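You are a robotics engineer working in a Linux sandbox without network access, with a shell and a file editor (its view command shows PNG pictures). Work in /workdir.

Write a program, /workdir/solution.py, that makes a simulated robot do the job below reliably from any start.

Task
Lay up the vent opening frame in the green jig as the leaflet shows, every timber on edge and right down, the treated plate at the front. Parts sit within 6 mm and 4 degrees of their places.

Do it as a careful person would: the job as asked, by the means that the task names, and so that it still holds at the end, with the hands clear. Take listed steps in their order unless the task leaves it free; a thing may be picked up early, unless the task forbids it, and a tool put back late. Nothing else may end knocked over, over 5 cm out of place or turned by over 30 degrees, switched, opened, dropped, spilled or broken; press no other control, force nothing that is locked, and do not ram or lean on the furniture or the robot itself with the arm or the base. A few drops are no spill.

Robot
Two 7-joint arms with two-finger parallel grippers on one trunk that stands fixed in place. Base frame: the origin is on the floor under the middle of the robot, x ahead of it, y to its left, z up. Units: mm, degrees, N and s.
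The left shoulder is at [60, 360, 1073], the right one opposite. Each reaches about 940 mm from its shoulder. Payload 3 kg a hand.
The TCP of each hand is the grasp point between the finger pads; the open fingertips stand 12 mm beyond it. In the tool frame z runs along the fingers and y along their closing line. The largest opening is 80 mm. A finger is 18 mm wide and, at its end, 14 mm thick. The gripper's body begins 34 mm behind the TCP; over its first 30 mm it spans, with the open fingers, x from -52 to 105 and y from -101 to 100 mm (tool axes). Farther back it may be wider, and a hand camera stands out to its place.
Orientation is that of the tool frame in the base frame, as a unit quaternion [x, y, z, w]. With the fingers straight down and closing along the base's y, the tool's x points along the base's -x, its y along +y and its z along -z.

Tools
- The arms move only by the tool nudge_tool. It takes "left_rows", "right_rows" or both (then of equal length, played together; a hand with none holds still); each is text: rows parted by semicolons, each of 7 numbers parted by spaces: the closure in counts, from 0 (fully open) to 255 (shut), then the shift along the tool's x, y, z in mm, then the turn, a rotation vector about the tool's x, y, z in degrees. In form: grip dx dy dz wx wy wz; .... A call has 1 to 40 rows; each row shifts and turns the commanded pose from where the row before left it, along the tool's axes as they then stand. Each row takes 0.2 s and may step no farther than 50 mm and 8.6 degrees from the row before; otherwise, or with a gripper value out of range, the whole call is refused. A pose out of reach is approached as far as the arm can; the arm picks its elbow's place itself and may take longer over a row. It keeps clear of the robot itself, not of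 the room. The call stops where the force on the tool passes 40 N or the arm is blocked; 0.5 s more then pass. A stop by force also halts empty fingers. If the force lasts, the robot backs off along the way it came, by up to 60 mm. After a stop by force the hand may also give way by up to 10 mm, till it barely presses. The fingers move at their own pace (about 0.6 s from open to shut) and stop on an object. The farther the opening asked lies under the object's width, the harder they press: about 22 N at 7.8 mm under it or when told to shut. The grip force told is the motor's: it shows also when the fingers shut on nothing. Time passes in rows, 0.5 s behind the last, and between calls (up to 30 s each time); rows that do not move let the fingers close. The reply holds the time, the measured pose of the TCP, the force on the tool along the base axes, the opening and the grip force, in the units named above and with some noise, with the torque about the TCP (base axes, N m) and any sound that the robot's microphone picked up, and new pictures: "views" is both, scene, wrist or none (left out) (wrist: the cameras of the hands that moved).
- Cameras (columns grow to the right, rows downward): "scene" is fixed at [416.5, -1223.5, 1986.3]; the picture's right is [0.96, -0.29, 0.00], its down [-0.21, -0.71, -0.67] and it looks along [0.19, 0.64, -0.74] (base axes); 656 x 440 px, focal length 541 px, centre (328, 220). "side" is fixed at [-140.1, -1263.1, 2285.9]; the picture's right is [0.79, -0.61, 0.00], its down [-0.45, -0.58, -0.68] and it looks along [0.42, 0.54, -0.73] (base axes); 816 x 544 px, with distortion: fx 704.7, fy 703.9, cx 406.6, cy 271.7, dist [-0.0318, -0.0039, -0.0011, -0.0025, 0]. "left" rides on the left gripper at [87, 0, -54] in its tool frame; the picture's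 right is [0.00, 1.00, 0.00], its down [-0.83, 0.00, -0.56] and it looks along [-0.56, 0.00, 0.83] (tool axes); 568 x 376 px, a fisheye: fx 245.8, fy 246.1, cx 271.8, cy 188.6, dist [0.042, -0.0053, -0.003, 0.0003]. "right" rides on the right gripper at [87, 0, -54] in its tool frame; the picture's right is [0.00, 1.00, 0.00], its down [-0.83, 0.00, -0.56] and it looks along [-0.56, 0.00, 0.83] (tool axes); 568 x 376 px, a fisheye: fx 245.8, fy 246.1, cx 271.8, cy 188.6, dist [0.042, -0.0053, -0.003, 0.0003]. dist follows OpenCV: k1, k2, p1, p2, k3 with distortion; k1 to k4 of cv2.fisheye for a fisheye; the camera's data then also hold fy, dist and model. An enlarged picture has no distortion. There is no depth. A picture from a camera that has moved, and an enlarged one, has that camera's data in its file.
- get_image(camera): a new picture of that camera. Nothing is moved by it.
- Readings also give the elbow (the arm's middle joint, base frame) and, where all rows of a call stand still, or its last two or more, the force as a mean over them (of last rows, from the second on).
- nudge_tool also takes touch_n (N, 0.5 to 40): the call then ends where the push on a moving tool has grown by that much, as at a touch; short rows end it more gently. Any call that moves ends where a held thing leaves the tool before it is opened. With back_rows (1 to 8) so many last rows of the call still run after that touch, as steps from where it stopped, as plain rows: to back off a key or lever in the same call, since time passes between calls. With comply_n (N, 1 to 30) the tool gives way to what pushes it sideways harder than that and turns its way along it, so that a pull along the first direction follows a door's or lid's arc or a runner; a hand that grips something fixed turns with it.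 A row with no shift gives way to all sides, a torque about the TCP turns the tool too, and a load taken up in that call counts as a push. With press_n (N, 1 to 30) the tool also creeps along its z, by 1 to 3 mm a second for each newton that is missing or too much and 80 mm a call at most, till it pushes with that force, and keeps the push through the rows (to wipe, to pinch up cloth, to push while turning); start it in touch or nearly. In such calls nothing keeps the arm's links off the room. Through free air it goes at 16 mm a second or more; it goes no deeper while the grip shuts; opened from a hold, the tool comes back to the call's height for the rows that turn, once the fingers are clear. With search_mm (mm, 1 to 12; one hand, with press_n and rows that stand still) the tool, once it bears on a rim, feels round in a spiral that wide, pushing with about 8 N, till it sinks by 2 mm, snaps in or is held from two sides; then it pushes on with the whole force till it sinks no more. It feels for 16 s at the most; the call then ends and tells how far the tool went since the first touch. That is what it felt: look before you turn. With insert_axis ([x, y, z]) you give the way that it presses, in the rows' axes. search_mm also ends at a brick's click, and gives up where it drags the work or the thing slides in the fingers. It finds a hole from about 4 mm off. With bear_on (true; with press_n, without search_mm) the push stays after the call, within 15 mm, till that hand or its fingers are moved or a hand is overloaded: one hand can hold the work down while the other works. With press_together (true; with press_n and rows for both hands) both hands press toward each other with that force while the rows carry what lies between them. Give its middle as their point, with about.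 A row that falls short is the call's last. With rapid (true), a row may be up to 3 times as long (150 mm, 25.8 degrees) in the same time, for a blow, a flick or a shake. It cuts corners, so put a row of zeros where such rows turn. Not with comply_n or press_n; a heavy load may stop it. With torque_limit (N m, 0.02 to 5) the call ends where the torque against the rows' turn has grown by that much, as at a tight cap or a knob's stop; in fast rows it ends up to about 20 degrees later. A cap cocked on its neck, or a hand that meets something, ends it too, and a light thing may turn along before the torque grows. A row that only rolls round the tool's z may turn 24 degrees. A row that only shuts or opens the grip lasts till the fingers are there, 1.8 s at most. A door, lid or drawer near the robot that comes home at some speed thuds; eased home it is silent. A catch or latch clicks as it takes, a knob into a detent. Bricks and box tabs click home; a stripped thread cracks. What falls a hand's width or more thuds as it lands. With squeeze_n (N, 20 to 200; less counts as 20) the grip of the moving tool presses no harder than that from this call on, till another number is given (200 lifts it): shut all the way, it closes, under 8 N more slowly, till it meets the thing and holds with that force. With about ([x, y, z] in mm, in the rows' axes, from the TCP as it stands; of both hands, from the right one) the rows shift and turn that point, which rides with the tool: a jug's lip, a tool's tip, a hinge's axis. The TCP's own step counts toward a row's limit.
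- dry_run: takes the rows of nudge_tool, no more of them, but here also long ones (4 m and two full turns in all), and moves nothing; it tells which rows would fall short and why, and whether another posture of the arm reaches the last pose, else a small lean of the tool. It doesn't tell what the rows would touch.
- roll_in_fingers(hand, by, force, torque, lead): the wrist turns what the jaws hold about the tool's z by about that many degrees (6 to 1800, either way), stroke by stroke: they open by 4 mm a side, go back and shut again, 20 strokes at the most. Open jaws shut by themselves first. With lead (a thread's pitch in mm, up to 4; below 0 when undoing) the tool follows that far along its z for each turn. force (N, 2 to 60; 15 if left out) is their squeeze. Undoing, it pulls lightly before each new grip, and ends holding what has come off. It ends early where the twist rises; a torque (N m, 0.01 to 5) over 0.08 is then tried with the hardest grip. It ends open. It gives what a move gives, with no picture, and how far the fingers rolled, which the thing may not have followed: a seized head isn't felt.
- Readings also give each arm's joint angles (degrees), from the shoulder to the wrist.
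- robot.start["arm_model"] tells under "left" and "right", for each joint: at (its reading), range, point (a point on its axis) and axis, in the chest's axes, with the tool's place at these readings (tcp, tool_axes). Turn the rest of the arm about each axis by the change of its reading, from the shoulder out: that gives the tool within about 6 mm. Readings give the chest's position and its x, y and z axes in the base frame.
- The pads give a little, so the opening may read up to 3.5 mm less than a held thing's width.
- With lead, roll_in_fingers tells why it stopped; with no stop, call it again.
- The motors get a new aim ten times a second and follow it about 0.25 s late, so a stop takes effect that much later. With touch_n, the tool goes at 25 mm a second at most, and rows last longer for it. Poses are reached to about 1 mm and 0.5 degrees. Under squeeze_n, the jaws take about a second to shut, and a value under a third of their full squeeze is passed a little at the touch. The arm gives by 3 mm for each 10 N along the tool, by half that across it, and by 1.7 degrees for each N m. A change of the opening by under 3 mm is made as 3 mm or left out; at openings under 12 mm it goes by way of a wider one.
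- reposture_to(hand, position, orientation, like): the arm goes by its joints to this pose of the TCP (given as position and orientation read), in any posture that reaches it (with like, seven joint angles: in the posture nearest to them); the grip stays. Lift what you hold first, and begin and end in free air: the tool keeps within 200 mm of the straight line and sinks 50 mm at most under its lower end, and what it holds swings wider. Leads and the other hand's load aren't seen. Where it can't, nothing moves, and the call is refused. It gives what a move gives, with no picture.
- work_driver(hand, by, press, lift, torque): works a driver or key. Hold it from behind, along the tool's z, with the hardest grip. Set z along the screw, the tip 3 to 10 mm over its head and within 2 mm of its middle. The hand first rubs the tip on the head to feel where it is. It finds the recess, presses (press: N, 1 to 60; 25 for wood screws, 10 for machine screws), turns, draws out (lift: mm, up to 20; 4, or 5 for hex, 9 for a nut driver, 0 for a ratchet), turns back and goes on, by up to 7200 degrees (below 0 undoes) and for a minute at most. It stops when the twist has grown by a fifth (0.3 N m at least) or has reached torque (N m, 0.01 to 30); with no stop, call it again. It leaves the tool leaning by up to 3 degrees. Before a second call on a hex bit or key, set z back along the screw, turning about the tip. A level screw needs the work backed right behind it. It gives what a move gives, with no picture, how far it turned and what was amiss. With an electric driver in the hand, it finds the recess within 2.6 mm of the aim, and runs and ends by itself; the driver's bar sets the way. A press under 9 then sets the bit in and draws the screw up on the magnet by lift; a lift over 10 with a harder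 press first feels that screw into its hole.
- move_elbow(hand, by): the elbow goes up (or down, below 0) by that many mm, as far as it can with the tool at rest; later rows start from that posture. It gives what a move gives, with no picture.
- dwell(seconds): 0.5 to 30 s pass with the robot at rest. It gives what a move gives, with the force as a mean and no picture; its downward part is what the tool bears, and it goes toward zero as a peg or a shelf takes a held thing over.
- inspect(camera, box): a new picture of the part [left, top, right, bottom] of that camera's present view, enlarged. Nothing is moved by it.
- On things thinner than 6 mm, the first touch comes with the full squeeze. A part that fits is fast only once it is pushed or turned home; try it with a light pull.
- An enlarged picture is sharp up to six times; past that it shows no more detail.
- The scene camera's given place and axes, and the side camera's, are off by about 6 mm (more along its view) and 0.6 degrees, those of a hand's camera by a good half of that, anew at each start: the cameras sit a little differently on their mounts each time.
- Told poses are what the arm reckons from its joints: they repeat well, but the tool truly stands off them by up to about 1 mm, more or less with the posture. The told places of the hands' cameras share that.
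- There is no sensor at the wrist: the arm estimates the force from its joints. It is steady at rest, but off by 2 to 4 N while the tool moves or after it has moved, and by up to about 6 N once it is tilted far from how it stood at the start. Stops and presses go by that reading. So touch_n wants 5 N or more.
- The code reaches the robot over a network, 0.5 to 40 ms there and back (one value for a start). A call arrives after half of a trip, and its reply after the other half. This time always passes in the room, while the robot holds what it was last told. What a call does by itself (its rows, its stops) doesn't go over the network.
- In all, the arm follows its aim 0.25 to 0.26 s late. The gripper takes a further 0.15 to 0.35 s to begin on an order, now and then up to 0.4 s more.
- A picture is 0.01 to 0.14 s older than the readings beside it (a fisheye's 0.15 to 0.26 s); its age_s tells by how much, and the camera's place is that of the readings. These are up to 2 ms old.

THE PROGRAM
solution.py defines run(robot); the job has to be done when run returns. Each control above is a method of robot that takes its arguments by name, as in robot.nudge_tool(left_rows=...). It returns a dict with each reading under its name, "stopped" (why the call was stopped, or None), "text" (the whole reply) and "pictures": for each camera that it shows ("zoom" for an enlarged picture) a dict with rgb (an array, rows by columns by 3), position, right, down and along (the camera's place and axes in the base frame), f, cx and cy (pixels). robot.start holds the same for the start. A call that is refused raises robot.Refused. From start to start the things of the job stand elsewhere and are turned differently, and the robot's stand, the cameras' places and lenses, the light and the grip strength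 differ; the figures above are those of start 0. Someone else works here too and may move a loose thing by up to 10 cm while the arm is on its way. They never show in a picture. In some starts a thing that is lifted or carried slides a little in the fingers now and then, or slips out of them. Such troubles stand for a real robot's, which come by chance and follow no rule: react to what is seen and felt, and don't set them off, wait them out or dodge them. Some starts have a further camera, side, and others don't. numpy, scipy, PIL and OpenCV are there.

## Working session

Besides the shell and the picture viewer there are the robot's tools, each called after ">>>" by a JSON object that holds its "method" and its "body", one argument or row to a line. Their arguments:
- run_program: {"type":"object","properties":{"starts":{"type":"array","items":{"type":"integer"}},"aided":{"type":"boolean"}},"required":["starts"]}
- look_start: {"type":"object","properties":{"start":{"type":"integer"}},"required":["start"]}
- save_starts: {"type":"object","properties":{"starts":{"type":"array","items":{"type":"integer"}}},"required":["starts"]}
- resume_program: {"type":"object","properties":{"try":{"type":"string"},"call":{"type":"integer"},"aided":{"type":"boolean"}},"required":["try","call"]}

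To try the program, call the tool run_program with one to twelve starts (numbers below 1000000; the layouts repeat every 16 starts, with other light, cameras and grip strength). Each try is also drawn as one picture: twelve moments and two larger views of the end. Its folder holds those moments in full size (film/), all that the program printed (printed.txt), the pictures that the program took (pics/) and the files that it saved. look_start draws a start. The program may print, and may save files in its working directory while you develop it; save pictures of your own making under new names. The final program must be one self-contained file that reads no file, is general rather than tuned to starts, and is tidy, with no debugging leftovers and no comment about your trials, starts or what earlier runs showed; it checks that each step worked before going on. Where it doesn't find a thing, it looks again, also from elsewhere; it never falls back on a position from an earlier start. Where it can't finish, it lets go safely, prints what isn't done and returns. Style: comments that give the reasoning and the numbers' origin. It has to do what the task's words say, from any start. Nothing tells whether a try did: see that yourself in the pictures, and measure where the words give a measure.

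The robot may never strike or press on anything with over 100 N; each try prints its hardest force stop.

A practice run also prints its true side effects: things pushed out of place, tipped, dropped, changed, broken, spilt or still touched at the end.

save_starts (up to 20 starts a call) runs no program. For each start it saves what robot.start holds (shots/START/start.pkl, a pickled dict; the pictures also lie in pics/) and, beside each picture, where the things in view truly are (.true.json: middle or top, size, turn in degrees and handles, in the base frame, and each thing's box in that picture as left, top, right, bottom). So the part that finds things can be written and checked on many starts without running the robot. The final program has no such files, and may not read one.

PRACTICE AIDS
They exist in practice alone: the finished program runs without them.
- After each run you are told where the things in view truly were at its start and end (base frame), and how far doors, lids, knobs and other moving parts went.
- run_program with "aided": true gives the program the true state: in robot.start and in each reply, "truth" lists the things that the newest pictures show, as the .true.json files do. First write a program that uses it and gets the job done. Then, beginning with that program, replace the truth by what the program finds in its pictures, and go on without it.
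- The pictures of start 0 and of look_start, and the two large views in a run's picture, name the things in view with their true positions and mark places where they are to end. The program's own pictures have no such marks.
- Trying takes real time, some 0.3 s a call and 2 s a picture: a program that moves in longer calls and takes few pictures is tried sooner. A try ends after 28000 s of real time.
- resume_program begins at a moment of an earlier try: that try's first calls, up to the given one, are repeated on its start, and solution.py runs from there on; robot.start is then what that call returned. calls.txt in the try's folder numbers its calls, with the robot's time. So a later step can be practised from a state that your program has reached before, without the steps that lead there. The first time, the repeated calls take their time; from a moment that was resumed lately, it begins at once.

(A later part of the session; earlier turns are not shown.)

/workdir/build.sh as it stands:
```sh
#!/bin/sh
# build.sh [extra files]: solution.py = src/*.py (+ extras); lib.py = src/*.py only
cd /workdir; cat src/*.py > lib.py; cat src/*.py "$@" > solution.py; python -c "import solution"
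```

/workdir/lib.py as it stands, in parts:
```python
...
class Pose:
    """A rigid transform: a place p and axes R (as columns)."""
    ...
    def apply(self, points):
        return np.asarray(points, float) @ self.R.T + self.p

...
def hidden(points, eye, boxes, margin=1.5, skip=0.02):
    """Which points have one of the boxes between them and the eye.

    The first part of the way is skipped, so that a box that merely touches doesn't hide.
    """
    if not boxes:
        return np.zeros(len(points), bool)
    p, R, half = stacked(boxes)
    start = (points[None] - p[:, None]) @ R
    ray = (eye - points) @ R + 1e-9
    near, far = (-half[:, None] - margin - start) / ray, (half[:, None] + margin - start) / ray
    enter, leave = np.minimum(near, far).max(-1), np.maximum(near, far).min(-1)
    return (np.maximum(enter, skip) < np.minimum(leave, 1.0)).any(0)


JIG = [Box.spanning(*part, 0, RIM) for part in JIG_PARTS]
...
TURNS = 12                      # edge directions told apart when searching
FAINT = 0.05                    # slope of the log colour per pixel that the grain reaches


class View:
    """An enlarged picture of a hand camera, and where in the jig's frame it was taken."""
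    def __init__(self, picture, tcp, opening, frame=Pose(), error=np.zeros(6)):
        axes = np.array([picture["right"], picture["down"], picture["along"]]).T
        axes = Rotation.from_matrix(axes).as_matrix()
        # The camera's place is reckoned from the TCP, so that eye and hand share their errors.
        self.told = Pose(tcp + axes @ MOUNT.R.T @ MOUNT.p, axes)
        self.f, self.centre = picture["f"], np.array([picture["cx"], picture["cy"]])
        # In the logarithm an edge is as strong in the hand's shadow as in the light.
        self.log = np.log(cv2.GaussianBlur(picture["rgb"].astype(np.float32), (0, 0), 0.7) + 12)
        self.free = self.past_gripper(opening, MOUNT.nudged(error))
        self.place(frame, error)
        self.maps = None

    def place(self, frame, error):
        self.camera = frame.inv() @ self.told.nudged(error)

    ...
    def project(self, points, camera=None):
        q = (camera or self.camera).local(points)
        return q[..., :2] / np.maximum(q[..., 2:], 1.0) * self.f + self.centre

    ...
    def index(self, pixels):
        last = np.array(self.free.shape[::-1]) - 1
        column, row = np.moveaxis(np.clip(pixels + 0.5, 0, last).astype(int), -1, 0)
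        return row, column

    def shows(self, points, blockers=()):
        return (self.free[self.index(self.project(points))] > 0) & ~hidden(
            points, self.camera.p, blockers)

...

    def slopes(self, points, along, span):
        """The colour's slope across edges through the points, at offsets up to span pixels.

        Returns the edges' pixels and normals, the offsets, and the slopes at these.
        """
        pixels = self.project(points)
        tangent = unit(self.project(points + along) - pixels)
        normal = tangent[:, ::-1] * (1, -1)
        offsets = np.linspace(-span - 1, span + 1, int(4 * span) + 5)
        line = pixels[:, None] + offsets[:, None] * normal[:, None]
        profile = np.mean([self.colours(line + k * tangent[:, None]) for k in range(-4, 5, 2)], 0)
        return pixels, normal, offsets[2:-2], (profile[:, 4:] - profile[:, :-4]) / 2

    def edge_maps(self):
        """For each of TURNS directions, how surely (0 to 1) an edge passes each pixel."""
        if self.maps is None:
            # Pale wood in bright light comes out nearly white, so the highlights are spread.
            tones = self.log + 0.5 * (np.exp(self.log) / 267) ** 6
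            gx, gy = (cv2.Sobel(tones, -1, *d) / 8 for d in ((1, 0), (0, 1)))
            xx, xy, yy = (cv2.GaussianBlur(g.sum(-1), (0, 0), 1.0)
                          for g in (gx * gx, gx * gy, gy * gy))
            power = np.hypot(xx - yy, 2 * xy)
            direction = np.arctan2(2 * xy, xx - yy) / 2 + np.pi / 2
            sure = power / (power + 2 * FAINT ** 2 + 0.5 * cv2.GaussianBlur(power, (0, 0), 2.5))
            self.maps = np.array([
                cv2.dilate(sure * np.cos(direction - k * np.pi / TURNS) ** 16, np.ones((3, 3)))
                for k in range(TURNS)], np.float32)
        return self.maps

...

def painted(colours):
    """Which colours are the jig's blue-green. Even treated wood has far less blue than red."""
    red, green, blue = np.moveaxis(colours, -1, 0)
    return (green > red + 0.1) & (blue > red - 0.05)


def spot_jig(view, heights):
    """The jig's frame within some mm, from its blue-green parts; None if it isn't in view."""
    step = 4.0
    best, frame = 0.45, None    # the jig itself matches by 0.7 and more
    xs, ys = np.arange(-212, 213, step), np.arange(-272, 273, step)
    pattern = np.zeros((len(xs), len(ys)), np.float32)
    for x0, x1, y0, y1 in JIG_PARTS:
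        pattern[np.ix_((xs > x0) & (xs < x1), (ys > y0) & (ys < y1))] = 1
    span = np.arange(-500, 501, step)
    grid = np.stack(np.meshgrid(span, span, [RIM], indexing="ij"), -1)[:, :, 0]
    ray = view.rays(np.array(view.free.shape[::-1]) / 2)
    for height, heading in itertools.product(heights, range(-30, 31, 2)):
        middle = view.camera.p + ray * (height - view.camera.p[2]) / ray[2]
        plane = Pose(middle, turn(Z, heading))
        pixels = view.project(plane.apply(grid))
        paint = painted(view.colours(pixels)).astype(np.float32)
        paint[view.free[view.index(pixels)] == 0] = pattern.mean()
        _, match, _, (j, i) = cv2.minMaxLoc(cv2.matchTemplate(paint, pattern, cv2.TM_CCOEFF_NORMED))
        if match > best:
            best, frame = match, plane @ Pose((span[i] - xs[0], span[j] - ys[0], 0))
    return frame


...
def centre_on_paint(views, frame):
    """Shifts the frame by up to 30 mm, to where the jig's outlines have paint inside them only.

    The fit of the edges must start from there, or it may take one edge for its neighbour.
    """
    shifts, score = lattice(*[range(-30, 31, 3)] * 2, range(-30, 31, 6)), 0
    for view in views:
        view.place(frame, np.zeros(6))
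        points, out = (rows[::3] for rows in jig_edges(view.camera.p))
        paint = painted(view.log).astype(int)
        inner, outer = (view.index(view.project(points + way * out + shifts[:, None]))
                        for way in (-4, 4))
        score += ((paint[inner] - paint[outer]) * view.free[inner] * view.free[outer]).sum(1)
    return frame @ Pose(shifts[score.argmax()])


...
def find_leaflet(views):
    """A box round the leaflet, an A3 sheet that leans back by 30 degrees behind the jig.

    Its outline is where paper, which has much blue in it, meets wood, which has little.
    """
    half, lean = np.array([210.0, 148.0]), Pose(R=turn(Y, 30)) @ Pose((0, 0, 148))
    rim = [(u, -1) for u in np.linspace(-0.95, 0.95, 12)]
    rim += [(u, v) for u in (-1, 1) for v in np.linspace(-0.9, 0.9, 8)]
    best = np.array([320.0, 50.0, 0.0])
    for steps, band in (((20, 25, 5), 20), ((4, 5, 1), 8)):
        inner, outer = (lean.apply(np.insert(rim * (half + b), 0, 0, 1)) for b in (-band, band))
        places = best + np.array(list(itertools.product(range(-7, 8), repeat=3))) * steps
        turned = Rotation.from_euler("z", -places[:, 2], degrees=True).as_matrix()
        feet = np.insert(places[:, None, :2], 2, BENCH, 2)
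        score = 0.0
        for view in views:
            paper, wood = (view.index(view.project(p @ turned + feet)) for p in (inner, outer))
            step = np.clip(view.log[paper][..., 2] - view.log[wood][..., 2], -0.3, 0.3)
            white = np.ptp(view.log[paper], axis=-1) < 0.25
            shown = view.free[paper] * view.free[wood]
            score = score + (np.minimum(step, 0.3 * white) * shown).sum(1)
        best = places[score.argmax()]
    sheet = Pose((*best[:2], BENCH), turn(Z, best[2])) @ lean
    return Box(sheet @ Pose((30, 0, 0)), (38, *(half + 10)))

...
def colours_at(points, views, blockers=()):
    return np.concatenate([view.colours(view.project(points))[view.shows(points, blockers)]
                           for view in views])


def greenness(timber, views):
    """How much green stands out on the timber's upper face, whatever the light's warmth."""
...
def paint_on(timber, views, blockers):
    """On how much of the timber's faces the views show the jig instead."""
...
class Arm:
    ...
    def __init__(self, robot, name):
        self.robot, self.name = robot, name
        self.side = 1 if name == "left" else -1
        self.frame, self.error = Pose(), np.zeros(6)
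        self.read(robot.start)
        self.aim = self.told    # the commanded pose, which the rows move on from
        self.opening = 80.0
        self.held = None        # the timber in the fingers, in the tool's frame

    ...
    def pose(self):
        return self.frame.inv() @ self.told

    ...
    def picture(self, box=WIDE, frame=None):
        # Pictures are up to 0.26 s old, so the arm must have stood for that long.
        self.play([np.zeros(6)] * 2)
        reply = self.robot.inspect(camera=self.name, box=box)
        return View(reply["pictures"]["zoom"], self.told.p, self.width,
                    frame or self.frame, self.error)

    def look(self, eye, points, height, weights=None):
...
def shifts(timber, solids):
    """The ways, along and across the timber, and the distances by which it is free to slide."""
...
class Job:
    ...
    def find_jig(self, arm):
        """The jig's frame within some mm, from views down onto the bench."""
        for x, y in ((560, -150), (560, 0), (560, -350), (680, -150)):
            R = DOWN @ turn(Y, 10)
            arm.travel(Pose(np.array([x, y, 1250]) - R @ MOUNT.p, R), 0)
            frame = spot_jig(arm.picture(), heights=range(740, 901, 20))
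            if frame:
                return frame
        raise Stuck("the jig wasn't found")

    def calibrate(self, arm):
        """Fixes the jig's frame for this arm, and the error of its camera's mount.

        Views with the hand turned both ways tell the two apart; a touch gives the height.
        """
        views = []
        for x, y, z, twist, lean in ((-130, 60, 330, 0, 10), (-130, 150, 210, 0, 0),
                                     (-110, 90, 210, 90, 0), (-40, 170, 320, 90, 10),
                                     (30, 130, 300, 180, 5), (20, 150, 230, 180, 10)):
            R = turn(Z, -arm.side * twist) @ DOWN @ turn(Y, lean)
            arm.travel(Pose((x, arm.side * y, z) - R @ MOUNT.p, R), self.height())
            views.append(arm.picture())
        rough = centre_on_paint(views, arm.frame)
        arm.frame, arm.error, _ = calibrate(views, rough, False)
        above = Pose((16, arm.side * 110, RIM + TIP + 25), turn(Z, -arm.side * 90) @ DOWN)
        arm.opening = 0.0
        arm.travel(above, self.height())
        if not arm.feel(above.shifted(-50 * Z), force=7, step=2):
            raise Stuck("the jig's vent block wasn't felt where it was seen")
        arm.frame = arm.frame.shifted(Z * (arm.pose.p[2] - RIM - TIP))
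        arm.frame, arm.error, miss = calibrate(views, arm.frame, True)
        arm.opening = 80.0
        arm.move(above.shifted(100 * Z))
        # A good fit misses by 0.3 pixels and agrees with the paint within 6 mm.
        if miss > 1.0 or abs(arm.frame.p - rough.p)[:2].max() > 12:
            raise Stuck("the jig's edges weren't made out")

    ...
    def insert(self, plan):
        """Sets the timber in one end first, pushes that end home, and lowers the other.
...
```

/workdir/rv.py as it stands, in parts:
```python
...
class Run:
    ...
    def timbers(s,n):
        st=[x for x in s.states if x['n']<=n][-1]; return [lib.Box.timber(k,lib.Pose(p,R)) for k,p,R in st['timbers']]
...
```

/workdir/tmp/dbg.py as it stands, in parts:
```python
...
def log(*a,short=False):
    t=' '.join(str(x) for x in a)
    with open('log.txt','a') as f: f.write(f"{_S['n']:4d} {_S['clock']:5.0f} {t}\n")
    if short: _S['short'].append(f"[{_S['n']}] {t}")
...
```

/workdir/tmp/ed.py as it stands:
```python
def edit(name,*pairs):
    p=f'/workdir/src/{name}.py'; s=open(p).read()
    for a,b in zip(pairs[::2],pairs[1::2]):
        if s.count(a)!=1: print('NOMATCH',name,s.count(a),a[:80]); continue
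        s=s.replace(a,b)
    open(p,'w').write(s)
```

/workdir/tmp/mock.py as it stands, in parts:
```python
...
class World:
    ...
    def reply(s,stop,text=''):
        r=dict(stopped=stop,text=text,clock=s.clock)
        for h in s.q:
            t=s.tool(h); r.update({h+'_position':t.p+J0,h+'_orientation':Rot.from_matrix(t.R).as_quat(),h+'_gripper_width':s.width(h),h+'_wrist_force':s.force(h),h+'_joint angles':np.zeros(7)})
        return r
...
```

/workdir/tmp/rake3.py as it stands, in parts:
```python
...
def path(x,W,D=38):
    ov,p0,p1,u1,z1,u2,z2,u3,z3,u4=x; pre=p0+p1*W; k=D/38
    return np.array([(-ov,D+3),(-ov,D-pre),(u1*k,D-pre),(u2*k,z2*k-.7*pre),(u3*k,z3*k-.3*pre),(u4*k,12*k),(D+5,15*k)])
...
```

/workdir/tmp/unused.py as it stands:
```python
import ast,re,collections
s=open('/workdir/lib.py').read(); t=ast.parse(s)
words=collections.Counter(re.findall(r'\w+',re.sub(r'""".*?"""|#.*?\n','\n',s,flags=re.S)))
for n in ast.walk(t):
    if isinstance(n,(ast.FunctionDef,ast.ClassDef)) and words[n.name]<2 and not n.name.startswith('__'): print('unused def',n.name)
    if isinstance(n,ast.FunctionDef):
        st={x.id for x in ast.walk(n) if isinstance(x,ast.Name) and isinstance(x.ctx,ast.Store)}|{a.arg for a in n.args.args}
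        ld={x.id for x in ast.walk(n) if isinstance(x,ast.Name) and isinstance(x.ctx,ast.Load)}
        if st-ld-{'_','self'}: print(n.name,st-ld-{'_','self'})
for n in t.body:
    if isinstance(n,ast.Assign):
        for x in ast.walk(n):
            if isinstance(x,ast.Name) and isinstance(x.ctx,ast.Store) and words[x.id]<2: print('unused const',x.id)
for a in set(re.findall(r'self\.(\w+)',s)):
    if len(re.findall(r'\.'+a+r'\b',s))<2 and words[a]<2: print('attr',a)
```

```bash
cd /workdir/tmp; cat > e1.py <<'E'
from ed import edit
edit('c_view',
'''FAINT = 0.05                    # slope of the log colour per pixel that the grain reaches
''','''FAINT = 0.05                    # slope of the log colour per pixel that the grain reaches
WHITE = np.log(255 + 12)
WOOD = np.array([0.09, 0, -0.135])      # the median log colour of views of the jig, without a cast
''',
'''        self.place(frame, error)
        self.maps = None
''','''        self.place(frame, error)
        self.cast, self.maps = np.zeros(3), None
''',
'''    def slopes(self, points''','''    def hues(self, points):
        """The colours at these points, less the camera's cast. What is overexposed stays white."""
        return np.minimum(self.log[self.index(self.project(points))] - self.cast, WHITE)

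    def slopes(self, points''',
'''            tones = self.log + 0.5 * (np.exp(self.log) / 267) ** 6
''','''            tones = self.log + 0.5 * np.exp(6 * (self.log - WHITE))
''',
'''def painted(colours):
''','''def balance(views):
    """Takes the colour cast out of one camera's views of the jig, which show mostly wood."""
    colours = np.concatenate([view.log[view.free > 0] for view in views])
    cast = np.median(colours - colours[:, 1:2], 0) - WOOD
    for view in views:
        view.cast = cast - cast.max()
    return views[0].cast


def painted(colours):
''',
'''        pixels = view.project(plane.apply(grid))
        paint = painted(view.colours(pixels)).astype(np.float32)
        paint[view.free[view.index(pixels)] == 0] = pattern.mean()
''','''        points = plane.apply(grid)
        paint = np.where(view.shows(points), painted(view.hues(points)), pattern.mean())
''',
'''xs), len(ys)), np.float32)
''','''xs), len(ys)), np.float32)
''',
'''        paint = painted(view.log).astype(int)
        inner, outer = (view.index(view.project(points + way * out + shifts[:, None]))
                        for way in (-4, 4))
        score += ((paint[inner] - paint[outer]) * view.free[inner] * view.free[outer]).sum(1)
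''','''        inner, outer = (points + way * out + shifts[:, None] for way in (-4, 4))
        change = 1 * painted(view.hues(inner)) - painted(view.hues(outer))
        score += (change * view.shows(inner) * view.shows(outer)).sum(1)
''',
'''            paper, wood = (view.index(view.project(p @ turned + feet)) for p in (inner, outer))
            step = np.clip(view.log[paper][..., 2] - view.log[wood][..., 2], -0.3, 0.3)
            white = np.ptp(view.log[paper], axis=-1) < 0.25
            shown = view.free[paper] * view.free[wood]
''','''            paper, wood = (view.hues(points) for points in (within, around))
            step = np.clip(paper[..., 2] - wood[..., 2], -0.3, 0.3)
            white = np.ptp(paper, axis=-1) < 0.25
            shown = view.shows(within) & view.shows(around)
''',
'''        score = 0.0
        for view in views:
            paper''','''        within, around, score = inner @ turned + feet, outer @ turned + feet, 0.0
        for view in views:
            paper''',
'''        _, match, _, (j, i) = cv2.minMaxLoc(cv2.matchTemplate(paint, pattern, cv2.TM_CCOEFF_NORMED))
''','''        matches = cv2.matchTemplate(paint.astype(np.float32), pattern, cv2.TM_CCOEFF_NORMED)
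        _, match, _, (j, i) = cv2.minMaxLoc(matches)
''')
edit('b_boxes','''        return np.zeros(len(points), bool)
''','''        return np.zeros(points.shape[:-1], bool)
''')
edit('d_timbers','''    return np.concatenate([view.colours(view.project(points))[view.shows(points, blockers)]
                           for view in views])
''','''    return np.concatenate([view.hues(points)[view.shows(points, blockers)] for view in views])
''')
edit('e_arm','''        self.frame, self.error = Pose(), np.zeros(6)
''','''        self.frame = Pose()
        self.error, self.cast = np.zeros(6), np.zeros(3)    # of its camera's mount and colours
''',
'''        return View(reply["pictures"]["zoom"], self.told.p, self.width,
                    frame or self.frame, self.error)
''','''        view = View(reply["pictures"]["zoom"], self.told.p, self.width,
                    frame or self.frame, self.error)
        view.cast = self.cast
        return view
''')
edit('g_job','''            frame = spot_jig(arm.picture(), heights=range(740, 901, 20))
''','''            view = arm.picture()
            balance([view])
            frame = spot_jig(view, heights=range(740, 901, 20))
''',
'''        rough = centre_on_paint''','''        arm.cast = balance(views)
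        rough = centre_on_paint''')
E
python e1.py; cd ..; ./build.sh; cat > tmp/col3.py <<'E'
import sys; sys.path.insert(0,'/workdir')
import numpy as np, lib, rv, glob, os, pickle
from lib import *
np.set_printoptions(suppress=True,linewidth=200,precision=1)
os.chdir('/workdir'); T0=np.array((711,-150,818)); part=int(sys.argv[1])
def tinted(v,g):
    v.log=np.log(np.clip((np.exp(v.log)-12)*np.exp(g),0,255)+12).astype(np.float32); return v
for k,f in enumerate(sorted(glob.glob('runs/04[4-9]*/dbg.pkl'))):
    if k%2!=part: continue
    d=os.path.dirname(f); r=rv.Run(d)
    if len(r.files)!=len(r.views): continue
    g=np.array([[0,0,0],[.2,0,-.15],[-.2,0,.15],[0,-.08,0],[0,.08,0]][k//2%5 if '85' not in d else 0]); o=[d[5:],g]
    v=tinted(r.view(0),g); balance([v]); fr=spot_jig(v,range(740,901,20)); o.append(fr and fr.p-T0)
    idx=[i for i,v in enumerate(r.views) if 'calibrate' in v['stack']]; sv=[i for i,v in enumerate(r.views) if 'survey' in v['stack']]
    if len(idx)==12 and '046_start65' not in d:
        T=r.timbers(r.states[0]['n']); G={True:[],False:[]}; P=[]
        for h in (0,1):
            V=[tinted(r.view(i),g) for i in idx[6*h:6*h+6]]; cast=balance(V); o.append(centre_on_paint(V,fr).p-T0)
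            S=[tinted(r.view(i),g) for i in sv[5*h:5*h+5]]
            for s in S: s.cast=cast
            for t in T:
                if (t.pose.p[1]>0)==h: G[t.kind=='sole plate'].append(greenness(t,S)); P.append(paint_on(t,S,JIG))
        L=[tinted(r.view(i),g) for i in (sv[-1]+1,sv[-1]+2)]
        for s in L: s.cast=cast
        o+= [f'green {max(G[False]):.2f} {G[True][0]:.2f} paint {max(P):.2f} leaf',find_leaflet(L).pose.p-r.states[0]['leaflet'][0]]
    print(*o,flush=True)
E
export OMP_NUM_THREADS=1; python tmp/col3.py 0 > tmp/o1.txt 2>&1 & python tmp/col3.py 1; wait; cat tmp/o1.txt
```

```text
044_start47 [0 0 0] [-3.3  0.5  2. ] [-0.3  0.5  2. ] [-0.3  0.5  2. ] green 0.01 0.16 paint 0.00 leaf [0. 0. 0.]
044_start49 [ 0.2  0.  -0.1] [  3.1   5.1 -18. ] [ 0.1 -0.9 -6. ] [ 0.1 -0.9  0. ] green 0.03 0.10 paint 0.00 leaf [0. 0. 0.]
044_start51 [-0.2  0.   0.1] [-6.9 -3.8  2. ] [ 2.1 -0.8 -4. ] [-0.9 -0.8 -4. ] green 0.02 0.14 paint 0.00 leaf [0. 0. 0.]
044_start53 [ 0.  -0.1  0. ] [ 1.9 -1.9  2. ] [1.9 1.1 2. ] [-4.1 -1.9  2. ] green 0.01 0.16 paint 0.00 leaf [0. 0. 0.]
046_start65 [0.  0.1 0. ] [  0.1   5.8 -18. ]
046_start67 [0 0 0] [  1.5   2.4 -18. ] [-1.5 -0.6 -6. ] [ 1.5 -0.6  0. ] green 0.01 0.15 paint 0.00 leaf [0. 0. 0.]
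046_start69 [ 0.2  0.  -0.1] [  0.1   1.4 -18. ] [  0.1  -1.6 -12. ] [ 0.1 -1.6 -6. ] green 0.03 0.14 paint 0.00 leaf [0. 0. 0.]
046_start73 [-0.2  0.   0.1] [-4.8  0.   2. ] [-1.8 -3.   2. ] [-1.8 -3.  -4. ] green 0.02 0.14 paint 0.00 leaf [-4.4 -1.7  0. ]
047_start74 [ 0.  -0.1  0. ] [  8.    8.5 -18. ] [-4.   5.5 -6. ] [-1.  -0.5 -6. ] green 0.01 0.17 paint 0.00 leaf [0. 0. 0.]
047_start76 [0.  0.1 0. ] [ 0.2 -2.9  2. ] [0.2 0.1 2. ] [-2.8 -2.9 -4. ] green 0.02 0.17 paint 0.00 leaf [0. 0. 0.]
047_start78 [0 0 0] [ 0.6 -3.1  2. ] [3.6 2.9 2. ] [ 0.6 -0.1 -4. ] green 0.01 0.15 paint 0.00 leaf [0. 0. 0.]
047_start80 [ 0.2  0.  -0.1] [  3.3   1.6 -18. ] [ 0.3 -1.4 -6. ] [ 0.3 -1.4 -6. ] green 0.03 0.14 paint 0.00 leaf [0. 0. 0.]
047_start82 [-0.2  0.   0.1] [-2.8  0.1  2. ] [0.2 0.1 2. ] [ 0.2  0.1 -4. ] green 0.03 0.16 paint 0.00 leaf [-12.   5.   0.]
047_start84 [ 0.  -0.1  0. ] [ -0.9   2.7 -18. ] [-0.9 -0.3 -6. ] [-0.9 -0.3  0. ] green 0.01 0.13 paint 0.00 leaf [0. 0. 0.]
048_start86 [0.  0.1 0. ] [-6.9 -2.9  2. ] [-0.9  0.1 -4. ] [ 2.1 -2.9 -4. ] green 0.02 0.14 paint 0.00 leaf [0. 0. 0.]
048_start88 [0 0 0] [-2.7 -4.   2. ] [ 0.3 -1.  -4. ] [ 0.3 -1.  -4. ] green 0.02 0.13 paint 0.00 leaf [0. 0. 0.]
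048_start90 [ 0.2  0.  -0.1] [  0.4   0.6 -18. ] [ 0.4  0.6 -6. ] [-2.6  0.6  0. ] green 0.04 0.15 paint 0.00 leaf [0. 0. 0.]
048_start92 [-0.2  0.   0.1] [-1.9 -2.7  2. ] [1.1 0.3 2. ] [ 1.1 -2.7 -4. ] green 0.02 0.16 paint 0.00 leaf [0. 0. 0.]
048_start94 [ 0.  -0.1  0. ] [  5.3   0.6 -18. ] [-0.7  0.6 -6. ] [ 2.3 -2.4 -6. ] green 0.01 0.13 paint 0.00 leaf [0. 0. 0.]
044_start46 [0 0 0] [  0.5   5.3 -18. ] [ 0.5 -0.7 -6. ] [-2.5  2.3  0. ] green 0.01 0.14 paint 0.00 leaf [0. 0. 0.]
044_start48 [ 0.2  0.  -0.1] [ 0.5 -3.1  2. ] [ 0.5 -0.1  2. ] [ 0.5 -0.1  2. ] green 0.02 0.15 paint 0.00 leaf [0. 0. 0.]
044_start50 [-0.2  0.   0.1] [ -4.4   0.1 -18. ] [ -1.4  -2.9 -12. ] [-1.4  0.1 -6. ] green 0.02 0.13 paint 0.00 leaf [0. 0. 0.]
044_start52 [ 0.  -0.1  0. ] [ -3.    4.3 -18. ] [-0.   1.3 -6. ] [-0.  -1.7  0. ] green 0.01 0.16 paint 0.00 leaf [0. 0. 0.]
046_start64 [0.  0.1 0. ] [ -0.3   3.8 -18. ] [-0.3  0.8 -6. ] [-0.3 -5.2 -6. ] green 0.02 0.17 paint 0.00 leaf [0. 0. 0.]
046_start66 [0 0 0] [ 1.4 -1.8  2. ] [1.4 1.2 2. ] [1.4 1.2 2. ] green 0.01 0.16 paint 0.00 leaf [0. 0. 0.]
046_start68 [ 0.2  0.  -0.1] [  2.5   9.1 -18. ] [-0.5  3.1  0. ] [ 2.5  0.1 -6. ] green 0.03 0.15 paint 0.00 leaf [-0.5  1.7  0. ]
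046_start70 [-0.2  0.   0.1] [-1.6  1.9  2. ] [-1.6  1.9 -4. ] [-1.6 -4.1 -4. ] green 0.01 0.16 paint 0.00 leaf [0. 0. 0.]
047_start65 [ 0.  -0.1  0. ] [  0.1   5.8 -18. ] [ 0.1 -0.2 -6. ] [ 0.1 -0.2  0. ] green 0.01 0.16 paint 0.00 leaf [-0.5  1.7  0. ]
047_start75 [0.  0.1 0. ] [ -0.    4.8 -18. ] [-0.   1.8 -6. ] [-0.  -1.2  0. ] green 0.02 0.16 paint 0.00 leaf [0. 0. 0.]
047_start77 [0 0 0] [-3.3 -4.8  2. ] [-0.3 -1.8  2. ] [-0.3 -1.8 -4. ] green 0.02 0.13 paint 0.00 leaf [0. 0. 0.]
047_start79 [ 0.2  0.  -0.1] [4.6 5.6 2. ] [-1.4  5.6  2. ] [-1.4  2.6 -4. ] green 0.02 0.14 paint 0.00 leaf [0. 0. 0.]
047_start81 [-0.2  0.   0.1] [-2.1 -4.4  2. ] [ 0.9  4.6 -4. ] [ 0.9 -1.4 -4. ] green 0.02 0.16 paint 0.00 leaf [0. 0. 0.]
047_start83 [ 0.  -0.1  0. ] [  3.3   5.5 -18. ] [-2.7  2.5 -6. ] [-2.7  2.5  0. ] green 0.00 0.15 paint 0.00 leaf [0. 0. 0.]
048_start85 [0 0 0] [  0.1  -2.8 -18. ]
048_start87 [0 0 0] [  1.7   4.6 -18. ] [-1.3  1.6 -6. ] [-1.3 -1.4  0. ] green 0.02 0.15 paint 0.00 leaf [0. 0. 0.]
048_start89 [ 0.2  0.  -0.1] [ 1.4 -4.4  2. ] [1.4 1.6 2. ] [ 1.4 -1.4 -4. ] green 0.03 0.13 paint 0.00 leaf [0. 0. 0.]
048_start91 [-0.2  0.   0.1] [-3.1  3.9  2. ] [-3.1  0.9 -4. ] [-0.1 -2.1  2. ] green 0.00 0.15 paint 0.00 leaf [0. 0. 0.]
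048_start93 [ 0.  -0.1  0. ] [-4.8 -1.6  2. ] [ 1.2  1.4 -4. ] [-1.8  1.4 -4. ] green 0.01 0.15 paint 0.00 leaf [0. 0. 0.]
```

```bash
cd /workdir && ./build.sh && wc -l solution.py && awk 'length>100' solution.py | head && python tmp/unused.py; ls; ls tmp | head -100
```

```text
2182 solution.py
unused def run
ba.py
ba2.py
build.sh
data.py
lib.py
lib0.py
lib1.py
pics
runs
rv.py
shots
show.py
solution.py
src
start0
t_cal.py
t_hand.py
t_leaf.py
t_mess.py
t_plan.py
t_sur.py
tmp
tp.sh
vis0.py
a.jpg
a.png
b.png
b_a.txt
b_c8.txt
b_cri.txt
batch.sh
cal.pkl
cal_eval.py
cal_set.pkl
cal_t.py
cases
col.pkl
col.py
col2.py
col3.py
collect.py
cri.txt
dbg.py
dp.py
e1.py
ed.py
keep
lay.py
leversim.py
lf.py
lg.sh
lib_keep.py
ls2.py
m0.png
m1.png
m_base.py
m_cls.py
m_dbg.py
m_gen.py
m_prof.py
m_real.py
m_rec.py
m_see.py
m_why.py
mock.py
moved.py
o.txt
o0.txt
o1
o1.txt
o14.txt
o2
p14.prof
p221.txt
p43.py
p43b.py
p92.txt
par.sh
r0.txt
r1.txt
rake2.py
rake3.py
rakesim.py
reg.py
reg.sh
res.py
rs2.py
slips0.pkl
slips1.pkl
snap_a
snap_c8
snap_cri
solution_045.py
src_v1
src_v2
src_v3
src_v4
states0.pkl
states1.pkl
states10.pkl
states11.pkl
states12.pkl
states13.pkl
states14.pkl
states15.pkl
states2.pkl
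states3.pkl
states4.pkl
states5.pkl
states6.pkl
states7.pkl
states8.pkl
states9.pkl
t1.py
t2.py
t3.py
t4.py
t5.py
todo.txt
unused.py
x.py
x_rake.py
xlib.py
xp.py
```

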